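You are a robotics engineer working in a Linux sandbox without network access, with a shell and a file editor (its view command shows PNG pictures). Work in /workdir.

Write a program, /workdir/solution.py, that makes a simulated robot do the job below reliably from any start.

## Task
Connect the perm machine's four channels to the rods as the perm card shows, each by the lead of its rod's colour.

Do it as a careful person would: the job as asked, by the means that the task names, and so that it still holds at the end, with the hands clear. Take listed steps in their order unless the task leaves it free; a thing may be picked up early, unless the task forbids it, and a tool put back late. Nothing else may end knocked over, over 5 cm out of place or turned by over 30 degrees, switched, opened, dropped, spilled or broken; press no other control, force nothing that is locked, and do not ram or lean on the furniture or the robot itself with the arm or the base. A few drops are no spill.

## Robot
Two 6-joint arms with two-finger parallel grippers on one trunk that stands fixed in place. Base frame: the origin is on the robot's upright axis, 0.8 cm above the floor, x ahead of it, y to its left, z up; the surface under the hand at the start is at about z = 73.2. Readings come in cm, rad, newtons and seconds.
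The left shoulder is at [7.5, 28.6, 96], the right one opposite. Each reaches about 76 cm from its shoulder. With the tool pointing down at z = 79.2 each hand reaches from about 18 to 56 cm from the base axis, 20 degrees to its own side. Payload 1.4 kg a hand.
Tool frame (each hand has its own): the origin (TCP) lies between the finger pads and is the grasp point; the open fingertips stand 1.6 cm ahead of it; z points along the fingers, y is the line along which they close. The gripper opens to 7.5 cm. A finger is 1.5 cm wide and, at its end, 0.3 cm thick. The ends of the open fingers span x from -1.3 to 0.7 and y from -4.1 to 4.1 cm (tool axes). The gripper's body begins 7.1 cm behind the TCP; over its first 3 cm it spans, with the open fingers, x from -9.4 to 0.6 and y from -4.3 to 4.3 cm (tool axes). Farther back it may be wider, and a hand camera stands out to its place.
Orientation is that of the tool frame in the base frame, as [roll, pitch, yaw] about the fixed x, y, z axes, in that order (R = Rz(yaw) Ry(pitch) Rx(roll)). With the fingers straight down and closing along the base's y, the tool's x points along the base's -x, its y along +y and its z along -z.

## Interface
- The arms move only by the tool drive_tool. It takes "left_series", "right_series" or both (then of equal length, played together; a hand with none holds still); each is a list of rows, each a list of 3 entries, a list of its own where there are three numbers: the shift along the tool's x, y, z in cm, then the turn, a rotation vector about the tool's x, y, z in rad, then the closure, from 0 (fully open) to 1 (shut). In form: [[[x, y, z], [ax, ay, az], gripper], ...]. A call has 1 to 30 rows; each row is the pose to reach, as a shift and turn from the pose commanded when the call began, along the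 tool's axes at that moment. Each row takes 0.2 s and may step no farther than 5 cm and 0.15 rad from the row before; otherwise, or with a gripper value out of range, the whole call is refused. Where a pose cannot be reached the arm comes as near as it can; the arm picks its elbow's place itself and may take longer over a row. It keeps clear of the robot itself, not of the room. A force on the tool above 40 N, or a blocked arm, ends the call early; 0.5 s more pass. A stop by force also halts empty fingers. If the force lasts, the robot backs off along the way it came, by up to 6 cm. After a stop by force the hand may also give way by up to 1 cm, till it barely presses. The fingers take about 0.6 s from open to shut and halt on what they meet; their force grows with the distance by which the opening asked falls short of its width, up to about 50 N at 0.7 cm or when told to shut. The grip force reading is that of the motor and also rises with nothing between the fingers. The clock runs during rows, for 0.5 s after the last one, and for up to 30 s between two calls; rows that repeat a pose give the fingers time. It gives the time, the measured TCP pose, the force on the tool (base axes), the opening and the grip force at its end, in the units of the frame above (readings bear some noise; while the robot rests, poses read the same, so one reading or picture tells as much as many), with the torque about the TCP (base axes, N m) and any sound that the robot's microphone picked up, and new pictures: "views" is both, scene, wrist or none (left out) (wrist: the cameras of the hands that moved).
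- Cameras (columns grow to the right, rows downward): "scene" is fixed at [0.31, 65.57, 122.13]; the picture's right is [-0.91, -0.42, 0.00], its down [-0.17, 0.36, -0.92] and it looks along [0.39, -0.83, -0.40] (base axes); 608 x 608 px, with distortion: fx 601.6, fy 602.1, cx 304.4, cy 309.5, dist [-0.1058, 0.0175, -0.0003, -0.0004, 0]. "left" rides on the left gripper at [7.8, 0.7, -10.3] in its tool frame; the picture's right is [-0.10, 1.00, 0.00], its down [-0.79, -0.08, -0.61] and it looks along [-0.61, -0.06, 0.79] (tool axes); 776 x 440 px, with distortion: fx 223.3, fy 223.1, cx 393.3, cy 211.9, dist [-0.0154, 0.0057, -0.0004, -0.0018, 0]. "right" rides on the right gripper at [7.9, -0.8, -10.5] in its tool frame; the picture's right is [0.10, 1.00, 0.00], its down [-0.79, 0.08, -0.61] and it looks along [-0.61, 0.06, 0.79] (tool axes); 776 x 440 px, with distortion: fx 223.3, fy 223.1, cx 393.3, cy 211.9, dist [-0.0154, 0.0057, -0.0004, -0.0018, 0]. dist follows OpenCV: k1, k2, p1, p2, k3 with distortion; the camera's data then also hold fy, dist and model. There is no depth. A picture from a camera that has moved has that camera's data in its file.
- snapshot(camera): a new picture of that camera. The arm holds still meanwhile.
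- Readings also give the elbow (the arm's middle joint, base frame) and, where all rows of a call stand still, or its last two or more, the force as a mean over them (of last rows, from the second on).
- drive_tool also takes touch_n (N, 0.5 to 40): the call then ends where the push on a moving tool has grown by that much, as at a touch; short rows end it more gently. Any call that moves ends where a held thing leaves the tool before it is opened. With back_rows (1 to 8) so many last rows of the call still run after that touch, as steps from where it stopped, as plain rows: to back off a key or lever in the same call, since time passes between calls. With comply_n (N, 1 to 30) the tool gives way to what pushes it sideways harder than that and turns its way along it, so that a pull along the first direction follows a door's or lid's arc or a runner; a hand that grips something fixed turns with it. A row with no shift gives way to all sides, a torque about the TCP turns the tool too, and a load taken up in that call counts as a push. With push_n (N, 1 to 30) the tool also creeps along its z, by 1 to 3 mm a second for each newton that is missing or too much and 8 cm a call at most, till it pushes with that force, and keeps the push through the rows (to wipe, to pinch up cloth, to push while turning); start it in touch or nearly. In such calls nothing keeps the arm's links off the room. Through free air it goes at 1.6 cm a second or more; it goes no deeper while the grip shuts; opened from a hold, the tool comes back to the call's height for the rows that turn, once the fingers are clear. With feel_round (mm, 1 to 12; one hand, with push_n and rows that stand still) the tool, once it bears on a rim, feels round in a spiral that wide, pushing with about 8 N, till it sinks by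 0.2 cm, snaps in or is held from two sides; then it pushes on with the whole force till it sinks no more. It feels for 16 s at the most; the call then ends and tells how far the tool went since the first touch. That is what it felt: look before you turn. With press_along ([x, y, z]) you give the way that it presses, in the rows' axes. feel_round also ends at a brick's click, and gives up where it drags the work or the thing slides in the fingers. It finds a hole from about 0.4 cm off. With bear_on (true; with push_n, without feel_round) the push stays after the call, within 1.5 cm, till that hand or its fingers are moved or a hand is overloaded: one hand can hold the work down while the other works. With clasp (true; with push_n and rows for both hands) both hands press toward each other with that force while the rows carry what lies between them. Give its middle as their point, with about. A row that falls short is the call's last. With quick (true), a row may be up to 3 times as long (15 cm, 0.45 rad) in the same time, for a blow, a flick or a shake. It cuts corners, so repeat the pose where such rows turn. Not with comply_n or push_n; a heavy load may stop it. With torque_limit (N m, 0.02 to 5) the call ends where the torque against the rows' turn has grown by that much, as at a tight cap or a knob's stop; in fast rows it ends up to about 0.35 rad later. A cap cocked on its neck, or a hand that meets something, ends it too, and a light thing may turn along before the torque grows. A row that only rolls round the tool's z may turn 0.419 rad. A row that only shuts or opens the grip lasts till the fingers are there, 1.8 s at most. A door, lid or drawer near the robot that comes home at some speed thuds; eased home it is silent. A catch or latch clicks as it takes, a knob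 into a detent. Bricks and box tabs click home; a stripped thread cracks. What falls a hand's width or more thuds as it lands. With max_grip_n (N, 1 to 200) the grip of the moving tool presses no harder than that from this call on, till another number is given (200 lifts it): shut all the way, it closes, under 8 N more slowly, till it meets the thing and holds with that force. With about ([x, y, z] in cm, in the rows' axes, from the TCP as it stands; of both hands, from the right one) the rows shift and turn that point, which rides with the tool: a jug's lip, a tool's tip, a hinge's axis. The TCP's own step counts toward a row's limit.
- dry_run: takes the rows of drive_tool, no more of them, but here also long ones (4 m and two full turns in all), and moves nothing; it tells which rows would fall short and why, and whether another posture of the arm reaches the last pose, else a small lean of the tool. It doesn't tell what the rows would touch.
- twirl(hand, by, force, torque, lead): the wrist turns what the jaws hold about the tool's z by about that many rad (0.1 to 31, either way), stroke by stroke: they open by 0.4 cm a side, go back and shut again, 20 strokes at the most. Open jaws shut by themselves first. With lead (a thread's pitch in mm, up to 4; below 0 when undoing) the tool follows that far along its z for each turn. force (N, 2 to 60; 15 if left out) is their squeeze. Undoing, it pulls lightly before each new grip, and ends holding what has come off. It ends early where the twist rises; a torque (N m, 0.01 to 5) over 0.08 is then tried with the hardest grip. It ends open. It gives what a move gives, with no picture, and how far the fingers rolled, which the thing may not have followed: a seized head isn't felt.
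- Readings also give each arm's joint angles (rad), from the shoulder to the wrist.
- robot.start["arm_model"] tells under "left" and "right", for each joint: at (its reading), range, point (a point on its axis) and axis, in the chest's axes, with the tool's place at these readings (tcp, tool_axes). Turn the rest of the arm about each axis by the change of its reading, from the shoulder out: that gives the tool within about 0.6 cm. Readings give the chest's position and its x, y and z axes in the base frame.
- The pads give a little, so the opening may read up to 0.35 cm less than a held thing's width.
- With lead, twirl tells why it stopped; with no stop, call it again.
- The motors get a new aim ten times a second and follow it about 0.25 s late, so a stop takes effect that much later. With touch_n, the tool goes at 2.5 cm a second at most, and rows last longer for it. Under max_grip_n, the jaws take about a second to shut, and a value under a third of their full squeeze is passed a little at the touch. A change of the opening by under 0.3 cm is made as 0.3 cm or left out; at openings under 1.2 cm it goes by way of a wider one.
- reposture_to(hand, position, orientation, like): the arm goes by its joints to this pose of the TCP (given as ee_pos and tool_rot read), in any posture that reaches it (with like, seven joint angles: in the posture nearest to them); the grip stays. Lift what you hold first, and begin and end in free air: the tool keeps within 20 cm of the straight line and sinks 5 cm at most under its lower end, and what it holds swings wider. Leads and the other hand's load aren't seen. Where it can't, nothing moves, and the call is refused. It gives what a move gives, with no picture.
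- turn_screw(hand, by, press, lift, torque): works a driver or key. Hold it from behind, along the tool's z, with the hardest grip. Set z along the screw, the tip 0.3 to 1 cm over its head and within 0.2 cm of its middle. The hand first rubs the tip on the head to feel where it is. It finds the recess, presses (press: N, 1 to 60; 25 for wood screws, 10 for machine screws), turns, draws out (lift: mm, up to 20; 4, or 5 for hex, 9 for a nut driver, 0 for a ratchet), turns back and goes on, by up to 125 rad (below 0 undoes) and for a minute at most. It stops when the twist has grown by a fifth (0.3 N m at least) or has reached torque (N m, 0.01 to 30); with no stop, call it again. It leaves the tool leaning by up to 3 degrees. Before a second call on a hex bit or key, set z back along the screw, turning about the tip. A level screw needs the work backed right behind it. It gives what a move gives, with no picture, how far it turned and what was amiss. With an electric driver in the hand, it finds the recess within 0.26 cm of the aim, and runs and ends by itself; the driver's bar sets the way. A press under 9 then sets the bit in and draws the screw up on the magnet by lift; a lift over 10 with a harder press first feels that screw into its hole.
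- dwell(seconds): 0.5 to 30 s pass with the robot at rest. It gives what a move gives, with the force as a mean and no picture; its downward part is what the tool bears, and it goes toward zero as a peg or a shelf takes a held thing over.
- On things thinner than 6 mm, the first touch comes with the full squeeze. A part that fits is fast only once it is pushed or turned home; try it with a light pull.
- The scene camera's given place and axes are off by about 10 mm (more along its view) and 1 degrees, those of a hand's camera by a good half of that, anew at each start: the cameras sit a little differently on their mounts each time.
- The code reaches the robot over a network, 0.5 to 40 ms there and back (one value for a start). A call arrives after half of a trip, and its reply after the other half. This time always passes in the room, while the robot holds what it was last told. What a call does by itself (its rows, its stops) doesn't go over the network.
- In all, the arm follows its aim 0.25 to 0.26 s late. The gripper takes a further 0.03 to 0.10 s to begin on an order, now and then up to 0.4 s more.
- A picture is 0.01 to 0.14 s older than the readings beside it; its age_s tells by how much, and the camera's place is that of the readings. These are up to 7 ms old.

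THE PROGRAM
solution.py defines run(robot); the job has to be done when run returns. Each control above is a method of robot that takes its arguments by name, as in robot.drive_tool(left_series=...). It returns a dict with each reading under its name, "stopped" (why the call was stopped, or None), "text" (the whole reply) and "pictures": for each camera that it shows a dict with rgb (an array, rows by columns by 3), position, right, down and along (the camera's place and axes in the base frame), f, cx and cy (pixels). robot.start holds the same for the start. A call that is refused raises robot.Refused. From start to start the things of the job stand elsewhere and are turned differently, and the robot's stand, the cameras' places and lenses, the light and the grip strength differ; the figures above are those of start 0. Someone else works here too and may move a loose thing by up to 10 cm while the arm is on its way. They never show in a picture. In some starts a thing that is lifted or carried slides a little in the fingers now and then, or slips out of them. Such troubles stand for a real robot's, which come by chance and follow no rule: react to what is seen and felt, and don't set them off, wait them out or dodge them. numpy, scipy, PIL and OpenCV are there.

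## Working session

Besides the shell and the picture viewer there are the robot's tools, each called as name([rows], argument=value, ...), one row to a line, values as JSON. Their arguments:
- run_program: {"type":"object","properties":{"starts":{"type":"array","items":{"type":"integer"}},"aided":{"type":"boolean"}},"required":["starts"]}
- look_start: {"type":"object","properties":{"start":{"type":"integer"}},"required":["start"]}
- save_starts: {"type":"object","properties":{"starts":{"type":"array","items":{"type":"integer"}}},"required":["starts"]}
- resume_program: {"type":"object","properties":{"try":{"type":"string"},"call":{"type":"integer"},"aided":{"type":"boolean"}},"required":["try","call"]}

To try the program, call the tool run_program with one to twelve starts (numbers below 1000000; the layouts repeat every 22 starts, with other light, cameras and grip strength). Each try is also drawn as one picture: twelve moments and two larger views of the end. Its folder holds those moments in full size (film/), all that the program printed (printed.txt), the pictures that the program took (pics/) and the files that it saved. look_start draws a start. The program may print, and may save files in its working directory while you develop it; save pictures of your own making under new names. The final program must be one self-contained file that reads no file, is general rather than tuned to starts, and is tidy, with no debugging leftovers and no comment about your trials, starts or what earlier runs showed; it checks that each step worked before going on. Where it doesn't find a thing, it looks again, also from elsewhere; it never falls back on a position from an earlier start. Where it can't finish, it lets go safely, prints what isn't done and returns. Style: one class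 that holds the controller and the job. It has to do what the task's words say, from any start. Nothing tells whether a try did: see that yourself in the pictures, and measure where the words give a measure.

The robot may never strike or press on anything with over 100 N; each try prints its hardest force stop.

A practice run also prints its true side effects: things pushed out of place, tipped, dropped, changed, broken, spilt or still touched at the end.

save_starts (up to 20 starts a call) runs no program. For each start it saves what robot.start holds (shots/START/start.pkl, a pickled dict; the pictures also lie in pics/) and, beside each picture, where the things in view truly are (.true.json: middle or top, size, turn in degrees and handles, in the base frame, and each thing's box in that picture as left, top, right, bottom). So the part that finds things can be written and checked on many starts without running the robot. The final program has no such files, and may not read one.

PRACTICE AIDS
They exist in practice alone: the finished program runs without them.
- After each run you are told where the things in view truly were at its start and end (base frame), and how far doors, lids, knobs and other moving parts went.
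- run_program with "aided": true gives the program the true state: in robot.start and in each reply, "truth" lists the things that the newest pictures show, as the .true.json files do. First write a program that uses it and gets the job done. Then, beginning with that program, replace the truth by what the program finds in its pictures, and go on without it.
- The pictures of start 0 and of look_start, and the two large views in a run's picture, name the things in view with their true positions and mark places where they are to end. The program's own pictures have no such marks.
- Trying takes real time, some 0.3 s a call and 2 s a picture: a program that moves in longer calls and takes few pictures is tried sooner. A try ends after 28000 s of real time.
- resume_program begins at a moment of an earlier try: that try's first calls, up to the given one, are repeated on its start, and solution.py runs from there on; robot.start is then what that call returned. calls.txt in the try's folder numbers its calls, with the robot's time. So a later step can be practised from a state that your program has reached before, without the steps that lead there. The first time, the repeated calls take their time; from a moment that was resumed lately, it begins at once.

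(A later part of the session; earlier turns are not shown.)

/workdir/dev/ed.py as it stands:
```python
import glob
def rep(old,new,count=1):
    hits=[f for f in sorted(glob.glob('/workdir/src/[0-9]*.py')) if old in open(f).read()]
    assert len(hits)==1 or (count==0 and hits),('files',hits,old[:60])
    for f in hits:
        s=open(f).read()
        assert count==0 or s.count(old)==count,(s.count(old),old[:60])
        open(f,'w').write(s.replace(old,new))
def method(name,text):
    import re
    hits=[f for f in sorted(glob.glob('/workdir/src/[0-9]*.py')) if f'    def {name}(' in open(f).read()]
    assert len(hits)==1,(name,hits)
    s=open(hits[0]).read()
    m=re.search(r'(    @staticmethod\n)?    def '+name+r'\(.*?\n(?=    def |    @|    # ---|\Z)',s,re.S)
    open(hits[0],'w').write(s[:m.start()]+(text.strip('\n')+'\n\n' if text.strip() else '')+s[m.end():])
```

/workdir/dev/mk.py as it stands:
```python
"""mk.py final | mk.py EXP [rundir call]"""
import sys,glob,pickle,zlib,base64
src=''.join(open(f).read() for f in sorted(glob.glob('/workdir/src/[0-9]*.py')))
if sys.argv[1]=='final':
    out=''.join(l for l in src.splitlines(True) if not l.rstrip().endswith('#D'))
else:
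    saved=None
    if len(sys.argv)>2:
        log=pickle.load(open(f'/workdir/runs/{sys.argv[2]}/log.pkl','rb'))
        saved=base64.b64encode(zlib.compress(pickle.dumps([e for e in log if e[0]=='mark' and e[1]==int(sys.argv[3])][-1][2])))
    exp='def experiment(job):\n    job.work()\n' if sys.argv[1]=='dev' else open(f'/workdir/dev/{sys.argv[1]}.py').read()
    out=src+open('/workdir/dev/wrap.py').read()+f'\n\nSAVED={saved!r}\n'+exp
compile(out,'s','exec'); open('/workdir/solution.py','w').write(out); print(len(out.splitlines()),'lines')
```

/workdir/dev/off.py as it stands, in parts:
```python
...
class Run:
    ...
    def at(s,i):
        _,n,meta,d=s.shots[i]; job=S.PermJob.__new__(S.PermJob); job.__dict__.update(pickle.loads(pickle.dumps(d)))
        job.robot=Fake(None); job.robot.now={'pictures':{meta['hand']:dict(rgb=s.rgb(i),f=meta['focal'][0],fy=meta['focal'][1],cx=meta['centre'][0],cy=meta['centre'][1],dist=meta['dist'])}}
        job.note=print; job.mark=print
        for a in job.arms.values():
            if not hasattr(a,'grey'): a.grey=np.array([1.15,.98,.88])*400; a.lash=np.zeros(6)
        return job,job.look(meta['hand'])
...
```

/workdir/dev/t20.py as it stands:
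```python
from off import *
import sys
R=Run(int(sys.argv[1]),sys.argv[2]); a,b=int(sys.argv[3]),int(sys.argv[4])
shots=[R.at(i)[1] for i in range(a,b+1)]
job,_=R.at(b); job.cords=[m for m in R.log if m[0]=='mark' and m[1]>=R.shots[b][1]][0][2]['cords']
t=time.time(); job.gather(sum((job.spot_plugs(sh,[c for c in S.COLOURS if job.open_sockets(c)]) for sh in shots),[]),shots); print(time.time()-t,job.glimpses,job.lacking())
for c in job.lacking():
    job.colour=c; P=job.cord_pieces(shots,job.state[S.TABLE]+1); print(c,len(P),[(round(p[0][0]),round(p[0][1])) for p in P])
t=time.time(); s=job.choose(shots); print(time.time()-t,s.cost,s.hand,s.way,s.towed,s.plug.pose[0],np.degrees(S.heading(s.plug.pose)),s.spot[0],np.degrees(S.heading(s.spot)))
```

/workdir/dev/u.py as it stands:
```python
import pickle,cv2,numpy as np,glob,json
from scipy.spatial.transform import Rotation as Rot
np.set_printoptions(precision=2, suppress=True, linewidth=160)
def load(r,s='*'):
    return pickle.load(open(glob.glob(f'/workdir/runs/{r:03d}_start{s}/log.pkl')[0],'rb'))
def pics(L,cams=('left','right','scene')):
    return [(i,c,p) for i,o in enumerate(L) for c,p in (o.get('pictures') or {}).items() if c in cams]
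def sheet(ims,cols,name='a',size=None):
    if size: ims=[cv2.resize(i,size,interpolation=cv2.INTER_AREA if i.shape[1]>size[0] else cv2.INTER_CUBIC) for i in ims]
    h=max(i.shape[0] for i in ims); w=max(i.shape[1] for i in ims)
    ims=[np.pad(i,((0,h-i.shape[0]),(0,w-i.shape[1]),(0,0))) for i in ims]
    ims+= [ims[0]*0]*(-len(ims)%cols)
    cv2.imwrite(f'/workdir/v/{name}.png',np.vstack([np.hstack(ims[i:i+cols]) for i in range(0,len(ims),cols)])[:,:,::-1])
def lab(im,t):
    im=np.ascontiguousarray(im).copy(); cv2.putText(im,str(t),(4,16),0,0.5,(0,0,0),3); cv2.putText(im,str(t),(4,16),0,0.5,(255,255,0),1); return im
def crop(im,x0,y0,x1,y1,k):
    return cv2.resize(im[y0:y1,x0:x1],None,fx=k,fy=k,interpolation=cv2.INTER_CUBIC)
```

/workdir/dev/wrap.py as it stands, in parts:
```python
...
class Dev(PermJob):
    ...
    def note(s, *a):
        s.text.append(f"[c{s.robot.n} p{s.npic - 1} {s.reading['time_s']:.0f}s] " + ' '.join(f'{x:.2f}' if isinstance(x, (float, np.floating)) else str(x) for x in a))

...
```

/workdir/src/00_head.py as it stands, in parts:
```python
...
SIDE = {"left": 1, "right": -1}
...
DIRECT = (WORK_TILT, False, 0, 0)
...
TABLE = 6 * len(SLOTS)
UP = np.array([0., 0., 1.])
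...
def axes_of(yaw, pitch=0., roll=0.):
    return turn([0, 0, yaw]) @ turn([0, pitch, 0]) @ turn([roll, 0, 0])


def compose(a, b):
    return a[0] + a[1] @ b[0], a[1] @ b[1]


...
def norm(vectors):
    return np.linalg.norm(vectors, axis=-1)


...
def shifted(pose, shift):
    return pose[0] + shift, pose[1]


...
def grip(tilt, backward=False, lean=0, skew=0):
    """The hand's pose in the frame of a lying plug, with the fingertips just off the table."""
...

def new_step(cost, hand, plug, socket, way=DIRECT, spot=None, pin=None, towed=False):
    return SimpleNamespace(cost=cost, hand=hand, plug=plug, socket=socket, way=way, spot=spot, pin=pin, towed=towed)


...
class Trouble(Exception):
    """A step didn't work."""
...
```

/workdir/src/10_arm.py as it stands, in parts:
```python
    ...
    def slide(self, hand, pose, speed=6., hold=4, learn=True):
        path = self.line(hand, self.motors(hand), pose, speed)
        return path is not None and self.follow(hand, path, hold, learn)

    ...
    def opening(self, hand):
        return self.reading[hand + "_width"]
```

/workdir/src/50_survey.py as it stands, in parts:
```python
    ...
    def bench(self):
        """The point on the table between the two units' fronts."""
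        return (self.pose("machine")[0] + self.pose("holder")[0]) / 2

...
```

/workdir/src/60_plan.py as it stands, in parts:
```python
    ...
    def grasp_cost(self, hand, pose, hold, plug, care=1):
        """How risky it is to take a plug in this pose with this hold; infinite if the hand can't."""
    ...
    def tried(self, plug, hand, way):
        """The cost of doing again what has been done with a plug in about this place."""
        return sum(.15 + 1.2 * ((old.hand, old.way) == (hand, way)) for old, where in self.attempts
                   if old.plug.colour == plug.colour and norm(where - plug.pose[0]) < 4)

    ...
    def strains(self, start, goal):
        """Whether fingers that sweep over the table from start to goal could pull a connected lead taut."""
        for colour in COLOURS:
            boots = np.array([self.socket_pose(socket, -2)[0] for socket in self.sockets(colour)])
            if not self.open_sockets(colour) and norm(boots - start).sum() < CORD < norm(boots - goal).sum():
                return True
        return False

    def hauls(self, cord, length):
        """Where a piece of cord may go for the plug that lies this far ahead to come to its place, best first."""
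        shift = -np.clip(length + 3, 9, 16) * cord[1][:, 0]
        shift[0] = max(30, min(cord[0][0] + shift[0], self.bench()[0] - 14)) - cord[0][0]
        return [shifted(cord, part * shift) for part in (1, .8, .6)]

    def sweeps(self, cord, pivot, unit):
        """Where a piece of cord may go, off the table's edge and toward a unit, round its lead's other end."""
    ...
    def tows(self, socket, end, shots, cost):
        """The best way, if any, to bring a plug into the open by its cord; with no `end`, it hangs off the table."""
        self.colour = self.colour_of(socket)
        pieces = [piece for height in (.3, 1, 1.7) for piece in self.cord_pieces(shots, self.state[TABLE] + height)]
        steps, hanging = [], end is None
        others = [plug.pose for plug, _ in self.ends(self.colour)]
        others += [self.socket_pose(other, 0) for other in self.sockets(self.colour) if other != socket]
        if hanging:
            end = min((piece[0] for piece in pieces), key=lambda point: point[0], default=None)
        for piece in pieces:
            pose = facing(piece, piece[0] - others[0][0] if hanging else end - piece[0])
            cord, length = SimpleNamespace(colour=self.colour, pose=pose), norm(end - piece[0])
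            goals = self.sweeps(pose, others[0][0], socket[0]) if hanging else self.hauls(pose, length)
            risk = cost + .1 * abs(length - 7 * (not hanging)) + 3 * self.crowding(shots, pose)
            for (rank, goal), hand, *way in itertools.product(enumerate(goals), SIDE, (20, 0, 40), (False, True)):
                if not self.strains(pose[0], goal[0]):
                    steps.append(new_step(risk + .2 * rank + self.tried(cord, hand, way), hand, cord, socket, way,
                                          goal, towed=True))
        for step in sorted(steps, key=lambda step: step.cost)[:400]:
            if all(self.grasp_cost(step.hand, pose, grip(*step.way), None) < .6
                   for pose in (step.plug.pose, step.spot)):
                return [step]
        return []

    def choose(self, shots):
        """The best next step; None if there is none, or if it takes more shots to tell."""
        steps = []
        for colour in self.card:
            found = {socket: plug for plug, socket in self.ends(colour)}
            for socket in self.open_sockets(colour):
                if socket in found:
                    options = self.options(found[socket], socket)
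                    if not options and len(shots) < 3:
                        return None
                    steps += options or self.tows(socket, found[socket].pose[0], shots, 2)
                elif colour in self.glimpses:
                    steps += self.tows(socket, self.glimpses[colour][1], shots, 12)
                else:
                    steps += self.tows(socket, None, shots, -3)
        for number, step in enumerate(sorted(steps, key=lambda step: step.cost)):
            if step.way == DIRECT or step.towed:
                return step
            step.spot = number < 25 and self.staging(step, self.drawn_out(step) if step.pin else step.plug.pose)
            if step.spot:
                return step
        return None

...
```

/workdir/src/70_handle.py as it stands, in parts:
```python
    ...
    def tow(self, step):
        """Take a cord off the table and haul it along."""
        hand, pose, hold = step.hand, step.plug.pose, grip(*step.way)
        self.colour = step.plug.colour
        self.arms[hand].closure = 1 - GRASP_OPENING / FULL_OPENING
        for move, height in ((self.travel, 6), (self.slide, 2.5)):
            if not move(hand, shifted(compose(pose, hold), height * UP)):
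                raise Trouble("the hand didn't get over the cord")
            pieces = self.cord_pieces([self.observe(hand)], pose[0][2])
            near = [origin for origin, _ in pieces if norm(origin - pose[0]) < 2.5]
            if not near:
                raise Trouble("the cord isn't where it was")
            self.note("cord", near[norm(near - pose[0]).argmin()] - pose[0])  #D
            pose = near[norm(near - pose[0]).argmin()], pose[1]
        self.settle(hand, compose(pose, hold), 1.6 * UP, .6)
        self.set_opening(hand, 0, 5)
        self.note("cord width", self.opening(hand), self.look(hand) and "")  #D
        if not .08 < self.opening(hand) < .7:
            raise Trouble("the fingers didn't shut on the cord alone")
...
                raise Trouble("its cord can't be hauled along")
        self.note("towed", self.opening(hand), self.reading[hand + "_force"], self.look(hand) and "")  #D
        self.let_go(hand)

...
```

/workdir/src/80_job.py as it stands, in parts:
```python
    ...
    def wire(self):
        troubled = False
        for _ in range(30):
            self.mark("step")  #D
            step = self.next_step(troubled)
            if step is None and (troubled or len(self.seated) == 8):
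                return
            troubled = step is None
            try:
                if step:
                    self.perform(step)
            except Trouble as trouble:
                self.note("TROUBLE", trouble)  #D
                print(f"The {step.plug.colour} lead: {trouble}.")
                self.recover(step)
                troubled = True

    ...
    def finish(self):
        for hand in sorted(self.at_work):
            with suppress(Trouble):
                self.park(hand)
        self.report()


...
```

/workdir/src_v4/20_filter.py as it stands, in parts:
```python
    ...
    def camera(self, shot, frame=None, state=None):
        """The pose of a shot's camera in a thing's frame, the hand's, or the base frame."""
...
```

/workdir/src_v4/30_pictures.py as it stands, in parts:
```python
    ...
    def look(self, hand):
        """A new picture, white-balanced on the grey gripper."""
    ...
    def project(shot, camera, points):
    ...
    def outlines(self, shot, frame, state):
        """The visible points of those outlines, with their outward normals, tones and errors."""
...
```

View /workdir/v/a.png

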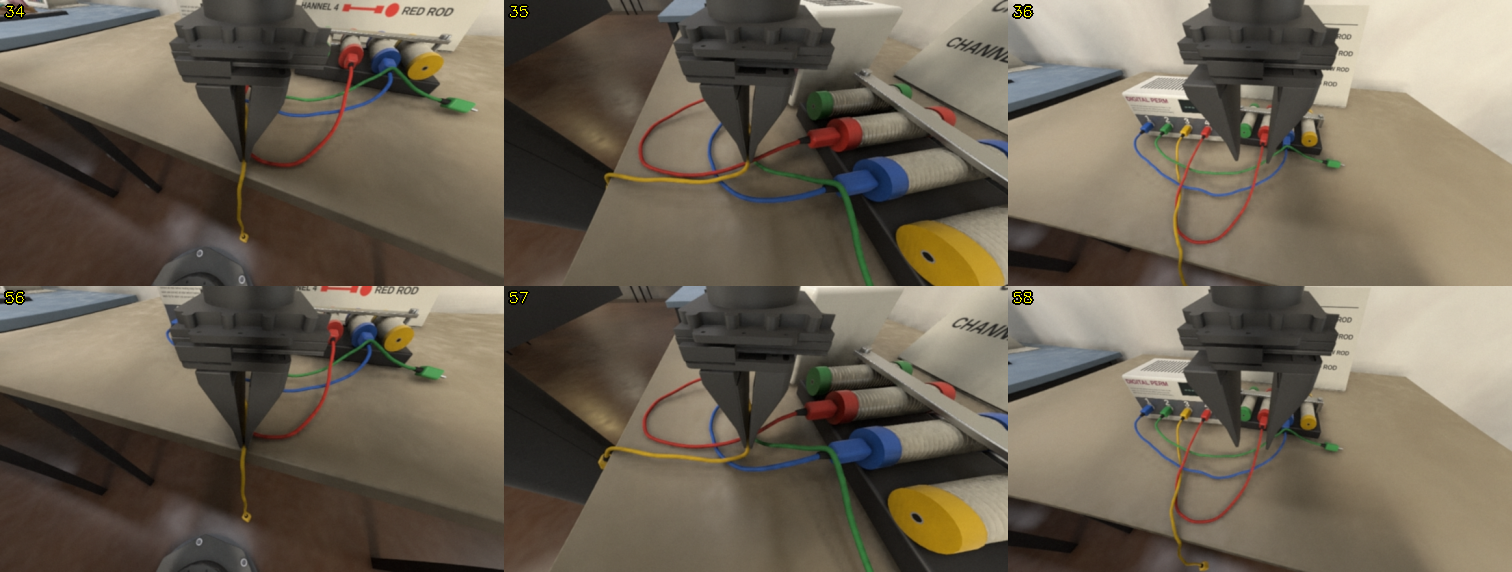

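```bash
cd /workdir/dev; python - <<'E'
from ed import *
method('hauls','''
    def hauls(self, cord, length):
        """Paths for a piece of cord that draw the plug which lies this far ahead to its place, best first."""
        shift = -np.clip(length + 3, 9, 16) * cord[1][:, 0]
        shift[0] = max(30, min(cord[0][0] + shift[0], self.bench()[0] - 14)) - cord[0][0]
        return [[shifted(cord, part * shift + height * UP) for height in (2, .5)] for part in (1, .8, .6)]
''')
method('sweeps','''
    def hoists(self, cord, pivot, unit):
        """Paths for a piece of cord, round its lead's other end, that lift a hanging plug and lay it by a unit."""
        radius, side = .95 * norm(cord[0] - pivot), 1 if unit == "machine" else -1
        along, paths = axes_of(side * np.pi / 2), []
        high = pivot + radius * np.array([-.2, .35 * side, .91]), axes_of(0, -.45) @ along
        for before in (9, 12):
            back = np.clip(pivot[0] - self.bench()[0] + before, 0, .9 * radius)
            x, y = pivot[:2] + [-back, side * np.sqrt((.95 * radius) ** 2 - back ** 2)]
            paths.append([high, (np.array([x, y, self.state[TABLE] + 2]), along)])
        return paths
''')
rep('''            goals = self.sweeps(pose, others[0][0], socket[0]) if hanging else self.hauls(pose, length)
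''','''            paths = self.hoists(pose, others[0][0], socket[0]) if hanging else self.hauls(pose, length)
''')
rep('''            for (rank, goal), hand, *way in itertools.product(enumerate(goals), SIDE, (20, 0, 40), (False, True)):
                if not self.strains(pose[0], goal[0]):
                    steps.append(new_step(risk + .2 * rank + self.tried(cord, hand, way), hand, cord, socket, way,
                                          goal, towed=True))
''','''            paths = [path for path in paths if not self.strains(pose[0], path[-1][0])]
            for (rank, path), hand, *way in itertools.product(enumerate(paths), SIDE, (20, 0, 40), (False, True)):
                steps.append(new_step(risk + .2 * rank + self.tried(cord, hand, way), hand, cord, socket, way, path))
''')
rep('''            if all(self.grasp_cost(step.hand, pose, grip(*step.way), None) < .6
                   for pose in (step.plug.pose, step.spot)):''','''            if all(self.grasp_cost(step.hand, pose, grip(*step.way), None) < .6
                   for pose in [step.plug.pose] + step.tow):''')
rep('''way=DIRECT, spot=None, pin=None, towed=False):
    return SimpleNamespace(cost=cost, hand=hand, plug=plug, socket=socket, way=way, spot=spot, pin=pin, towed=towed)''',
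'''way=DIRECT, tow=None, pin=None):
    """A step takes a plug to its socket, or to a spot on the table, or tows its cord along a path."""
    return SimpleNamespace(cost=cost, hand=hand, plug=plug, socket=socket, way=way, tow=tow, pin=pin, spot=None)''')
rep('step.towed','step.tow',0)
rep('''        for spot, height in ((pose, 2), (step.spot, 2), (step.spot, .8)):
            if not self.slide(hand, shifted(compose(spot, hold), height * UP), hold=2):
                raise Trouble("its cord can't be hauled along")
        self.note("towed", self.opening(hand), self.reading[hand + "_force"], self.look(hand) and "")  #D
''','''        for station in [shifted(pose, 2 * UP)] + step.tow:
            if not self.slide(hand, compose(station, hold), learn=False):
                raise Trouble("its cord can't be hauled along")
            self.note("towed", self.opening(hand), self.reading[hand + "_force"], self.look(hand) and "")  #D
''')
rep('for _ in range(30):\n            self.mark','while len(self.attempts) < 30:\n            self.mark')
E
sed -i 's/s.towed,//; s/s.spot\[0\],np.degrees(S.heading(s.spot))/[p[0] for p in s.tow]/' t20.py; python t20.py 27 76 108 114;  python t20.py 24 240 127 134; cat > e_lim.py <<'E'
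def experiment(job):
    job.attempts += job.attempts[:1] * (24 - len(job.attempts))
    job.wire(); job.finish()
E
python mk.py e_lim 027_start76 295
```

```text
1.4478092193603516 {} ['yellow']
yellow 9 [(29, -9), (30, -9), (30, -8), (31, -8), (32, -8), (34, -8), (34, -8), (35, -7), (36, -7)]
1.0040571689605713 -2.0141202202944584 right [20, True] [29.19 -8.73 74.79] -161.03121928177356 [array([ 45.05, -10.53,  95.67]), array([ 41.96, -20.92,  75.79])]
1891 linesTraceback (most recent call last):
  File "/workdir/dev/t20.py", line 5, in <module>
    job,_=R.at(b); job.cords=[m for m in R.log if m[0]=='mark' and m[1]>=R.shots[b][1]][0][2]['cords']
                             ~~~~~~~~~~~~~~~~~~~~~~~~~~~~~~~~~~~~~~~~~~~~~~~~~~~~~~~~~~^^^
IndexError: list index out of range
```

resume_program(try="027_start76", call=295)

```text
start 76: the program ran to its end; ended at 792 s after 116 calls; force stops 0; side effects: none; picture: runs/029_start76/film.png
truly, at the start (base frame, cm): red lead middle [37.5, -19.3, 73.9]; red plug middle [35.3, 3.9, 74.4], turned -174.0 degrees; red plug middle [39.6, -42.4, 74.4], turned -175.0 degrees; blue lead middle [42.9, -3.2, 74.2]; blue plug middle [43.6, 19.8, 74.4], turned 168.0 degrees; blue plug middle [47.6, -25.7, 74.5], turned -163.0 degrees; yellow lead middle [41.5, -10.4, 74.0]; yellow plug middle [44.0, 12.4, 74.4], turned -175.0 degrees; yellow plug middle [37.7, -33.2, 74.4], turned 173.0 degrees; green lead middle [46.6, -1.2, 73.9]; green plug middle [47.3, 22.1, 74.4], turned 178.0 degrees; green plug middle [45.7, -24.5, 74.4], turned 177.0 degrees; perm machine middle [58.1, -0.3, 79.5], turned -88.0 degrees; perm rod holder middle [58.1, -23.5, 77.0], turned -94.0 degrees
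truly, at the end (base frame, cm): red lead middle [39.7, -11.9, 76.2]; red plug middle [51.8, -7.4, 77.8], turned 90.0 degrees; red plug middle [51.1, -20.6, 77.8], turned -94.0 degrees; blue lead middle [42.5, -9.0, 75.8]; blue plug middle [51.7, 7.0, 77.9], turned 90.0 degrees; blue plug middle [50.8, -25.4, 77.9], turned -94.0 degrees; yellow lead middle [43.8, -14.8, 78.3]; yellow plug middle [51.7, -2.6, 77.9], turned 91.0 degrees; yellow plug middle [50.4, -30.1, 77.9], turned -99.0 degrees; green lead middle [45.2, -11.1, 76.2]; green plug middle [51.8, 2.2, 77.9], turned 91.0 degrees; green plug middle [51.5, -15.8, 77.9], turned 100.0 degrees; perm rod holder middle [58.2, -23.5, 77.0], turned -94.0 degrees
Done: the four channels are connected to the rods as the card shows.
seated 8 steps 28 ssssssss [1.24 1.29 1.27 1.18 1.28 1.29 1.24 1.31]
```

```bash
cd /workdir/dev; grep -E "scan|STEP|tow|TROUBLE|Error" ../runs/029_start76/notes.txt | sed "s/\['machine', 'holder'\]//; s/array//" | cut -c1-150 | head -30
```

```text
[c310 p6 589s] scan 7 g(46.6,-36.1,-83) None
[c310 p6 589s] STEP ('yellow', 'right', [0, True]) ('holder', 3) -1.71 [27.9  -9.34 74.08] None
[c310 p6 589s] NOTE tow
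[c320 p10 610s] towed 0.20 [-0.9, -1.0, -3.5] 
[c322 p11 616s] towed 0.20 [0.5, 1.3, -8.1] 
[c324 p12 622s] towed 0.20 [-6.8, -0.9, 1.6] 
[c328 p13 631s] scan 1 y(29.6,-14.8,93) g(46.5,-36.4,-104) 
[c328 p13 631s] STEP ('green', 'right', (0, False, 0, 0)) ('holder', 0) 0.76 [ 46.51 -36.42  74.59] (([ 42.94, -34.72,  74.45]), -60)
[c345 p18 666s] scan 1 y(29.6,-14.7,93) g(44.0,-37.4,-79) 
[c345 p18 666s] STEP ('yellow', 'right', (45, False, 0, 0)) ('holder', 3) 1.43 [ 29.62 -14.71  74.51] None
[c377 p29 725s] scan 1 g(43.9,-37.3,-79) 
[c377 p29 725s] STEP ('green', 'right', (45, False, 0, 0)) ('holder', 0) 1.66 [ 43.9  -37.33  74.51] None
```

```bash
cd /workdir/dev; python - <<'E'
from ed import *
rep('''        high = pivot + radius * np.array([-.2, .35 * side, .91]), axes_of(0, -.45) @ along
        for before in (9, 12):
''','''        for ahead, before in ((.05, 9), (-.2, 9), (-.2, 12)):
            high = pivot + radius * np.array([ahead, .35 * side, .91]), axes_of(0, -.45) @ along
''')
E
f(){ awk -v a=$2 -v b=$3 '{c=substr($1,3)+0} c>=a&&c<=b' ../runs/027_start$1/notes.txt | grep -vE "MARK|pursue|\] held|press" | cut -c1-${4:-130}; echo; }; f 72 50 64; f 73 30 43; f 72 196 266 150
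```

```text
[c50 p19 112s] scan 2 r(30.6,6.6,134) b(38.7,-14.7,-79) g(37.9,-20.1,-79) y(34.8,20.5,97) y(43.9,-24.0,-94) b(30.6,30.8,100) r(43.
[c50 p19 112s] STEP ('green', 'left', (0, False, -20, 0)) ('machine', 1) 7.30 [44.73 24.93 74.86] (array([34.  , 28.05, 74.89]), 8
[c54 p20 127s] hover [-0.06  0.06 -0.03] 1.23
[c54 p20 127s] finger place 0.00 0
[c56 p21 130s] plug 45 0.84 0.30 [44.64 24.94  0.67  1.5   0.   -0.01]
[c57 p21 132s] settle [0.04 0.23 0.19]
[c59 p21 135s] settle [-0.05 -0.07  0.13]
[c60 p21 136s] STOP stopped in row 1 (left hand): the force on the tool passed its limit at 40 N (the readings are from after the 
[c60 p21 136s] width 1.32 59.30
[c62 p22 138s] HELD again 59 0.63 0.62 [ 0.31 -0.03 -1.5   0.    0.01 -0.  ] 1.32

[c32 p14 73s] scan 2 b(34.9,-25.8,-95) y(39.4,-25.6,-91) r(30.5,6.6,90) g(44.4,-21.8,-105) r(30.4,-39.7,-91) b(39.3,20.1,83) y(49.
[c32 p14 73s] STEP ('green', 'right', (20, False, 20, 30)) ('holder', 0) 3.61 [ 44.44 -21.77  74.75] (array([ 38.  , -31.13,  74.8
[c34 p15 96s] hover [-0.11 -0.05 -0.01] 1.44
[c34 p15 96s] finger place 0.00 0
[c36 p16 99s] plug 59 0.90 0.35 [ 44.3  -21.79   0.62  -1.82  -0.     0.01]
[c37 p16 101s] settle [ 0.17 -0.26  0.36]
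[c39 p16 104s] settle [-0.05  0.12  0.37]
[c41 p16 108s] settle [-0.14  0.06  0.27]
[c42 p16 108s] STOP stopped in row 1 (right hand): the force on the tool passed its limit at 40 N (the readings are from after the
[c42 p16 108s] width 2.31 0.10
[c42 p16 108s] TROUBLE the fingers didn't shut on the plug alone

[c198 p68 393s] line up [-3.41 -0.09  2.19]
[c200 p69 395s] HELD again 33 0.76 1.15 [ 0.08  0.03 -1.84 -0.    0.9   0.  ] 1.32
[c200 p69 395s] line up [-1.97  0.29 -0.81]
[c202 p70 397s] line up [-2.16 -0.03 -0.79]
[c204 p71 399s] line up [-0.59 -0.13  0.07]
[c207 p72 405s] gauge [ 0.23  0.04 -0.57] unit [47.73 11.27  0.17] [ 3.37  0.18 -0.11] F [1.2, 6.9, -3.6]
[c210 p73 411s] gauge [ 0.35  0.05 -0.54] unit [47.79 11.1   0.13] [ 3.23  0.25 -0.26] F [-4.8, 5.3, -3.9]
[c213 p74 417s] gauge [ 0.37  0.06 -0.54] unit [47.77 11.19  0.13] [ 3.3   0.21 -0.24] F [-2.9, 7.9, -4.5]
[c217 p75 423s] line up [-1.99 -0.38 -0.49]
[c219 p76 425s] line up [-0.59 -0.11  0.27]
[c221 p77 427s] line up [-2.12 -0.01 -0.25]
[c223 p78 429s] line up [-0.55  0.06  0.39]
[c225 p79 431s] line up [-1.84  0.04 -0.34]
[c227 p80 434s] line up [-0.49  0.04  0.14]
[c230 p81 439s] gauge [-0.05 -0.13 -0.03] unit [47.73 11.37  0.19] [3.48 0.08 0.09] F [-2.0, 1.4, -1.0]
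[c233 p82 445s] gauge [-0.05  0.01  0.18] unit [47.71 11.18  0.01] [ 3.34  0.26 -0.22] F [-4.3, 5.5, -1.7]
[c236 p83 451s] gauge [-0.07  0.06  0.09] unit [47.75 11.12  0.04] [ 3.28  0.29 -0.31] F [-3.6, 5.5, -1.4]
[c240 p84 457s] line up [-1.91 -0.42 -0.42]
[c242 p85 459s] line up [-0.66  0.09 -0.08]
[c244 p86 461s] line up [-2.14 -0.1  -0.41]
[c246 p87 463s] line up [-0.63 -0.17 -0.09]
[c248 p88 466s] line up [-2.05 -0.13 -0.78]
[c250 p89 468s] line up [-0.33  0.26  0.06]
[c252 p90 470s] line up [-1.85  0.07 -0.59]
[c254 p91 472s] line up [-0.51 -0.07 -0.28]
[c257 p92 477s] gauge [ 0.25  0.08 -0.5 ] unit [47.67 11.24  0.12] [ 3.45  0.2  -0.21] F [1.4, 5.2, -3.1]
[c260 p93 484s] gauge [ 0.38  0.07 -0.51] unit [47.7  11.17  0.11] [ 3.31  0.31 -0.21] F [-3.7, 5.6, -4.1]
[c263 p94 490s] gauge [ 0.42  0.06 -0.46] unit [47.75 11.14  0.08] [ 3.24  0.35 -0.21] F [-5.4, 1.9, -4.0]
[c266 p94 496s] TROUBLE the plug didn't go home
```

```bash
cd /workdir/dev; python - <<'E'
from off import *
R=Run(27,72)
for _,n,rep,_ in R.moves:
    if 56<n<61: print(n,rep['left_force'],rep['left_width'],rep['stopped'])
R2=Run(27,73)
for _,n,rep,_ in R2.moves:
    if 36<n<43: print(n,rep['right_force'],rep['right_width'])
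ims=[]
for i in (66,67,68,69,71,73,80,83):
    job,shot=R.at(i); j2,_=R.at(i+1)
    im=np.clip(shot.rgb,0,255).astype(np.uint8)
    im=crop(im,326,130,466,250,3)
    if job.holding:
        P,_,_,_=j2.outlines(shot,'held',j2.state)
        for u in j2.project(shot,j2.camera(shot,'held'),P): cv2.circle(im,tuple(((u-[326,130]+.5)*3).astype(int)),1,(255,0,255),-1)
    ims.append(lab(np.ascontiguousarray(im[::-1,::-1]),i))
sheet(ims,4)
E
grep -E "\] (held|plug|settle|finger)" ../runs/027_start72/notes.txt | awk '{c=substr($1,3)+0} c>=186&&c<=215' | cut -c1-120
```

```text
57 [-1.8, -1.0, 6.6] 2.73 None
58 [-1.3, 0.3, -3.3] 2.73 None
59 [-1.5, 0.0, 6.6] 2.73 None
60 [0.8, -0.1, 1.0] 1.32 stopped in row 1 (left hand): the force on the tool passed its limit at 40 N (the readings are from after the stop); the commanded pose is now the measured one
37 [-1.7, -0.6, 7.2] 3.81
38 [-0.4, -1.2, -3.8] 3.81
39 [-2.2, -1.4, 9.9] 3.81
40 [0.3, -0.9, -3.7] 3.81
41 [-4.2, -0.9, 12.0] 3.81
42 [-0.8, -0.2, 3.4] 2.31
[c189 p65 376s] finger place 0.00 0
[c191 p66 379s] plug 25 1.00 1.10 [33.74 28.17  0.47  1.53 -0.02  0.02]
[c192 p66 381s] settle [-0.2   0.05 -0.08]
[c195 p67 386s] held 26 0.81 0.75 [ 0.21  0.04 -1.66 -0.    0.76 -0.  ] 1.32
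[c198 p68 393s] held 26 0.85 0.07 [ 0.22  0.03 -1.66 -0.    0.76  0.  ] 1.32
[c200 p69 395s] held 32 0.69 0.09 [ 0.22  0.03 -1.66 -0.    0.74  0.  ] 1.32
[c202 p70 397s] held 28 0.79 0.04 [ 0.1   0.04 -1.83 -0.    0.89  0.  ] 1.32
[c204 p71 399s] held 34 0.82 0.04 [ 0.11  0.03 -1.82  0.    0.9  -0.  ] 1.32
[c207 p72 405s] held 33 0.85 0.22 [ 0.09  0.04 -1.84 -0.    0.91  0.  ] 1.32
[c210 p73 411s] held 33 0.82 0.03 [ 0.09  0.04 -1.84 -0.    0.91  0.  ] 1.30
[c213 p74 417s] held 33 0.82 0.02 [ 0.09  0.04 -1.84 -0.    0.91  0.  ] 1.30
```

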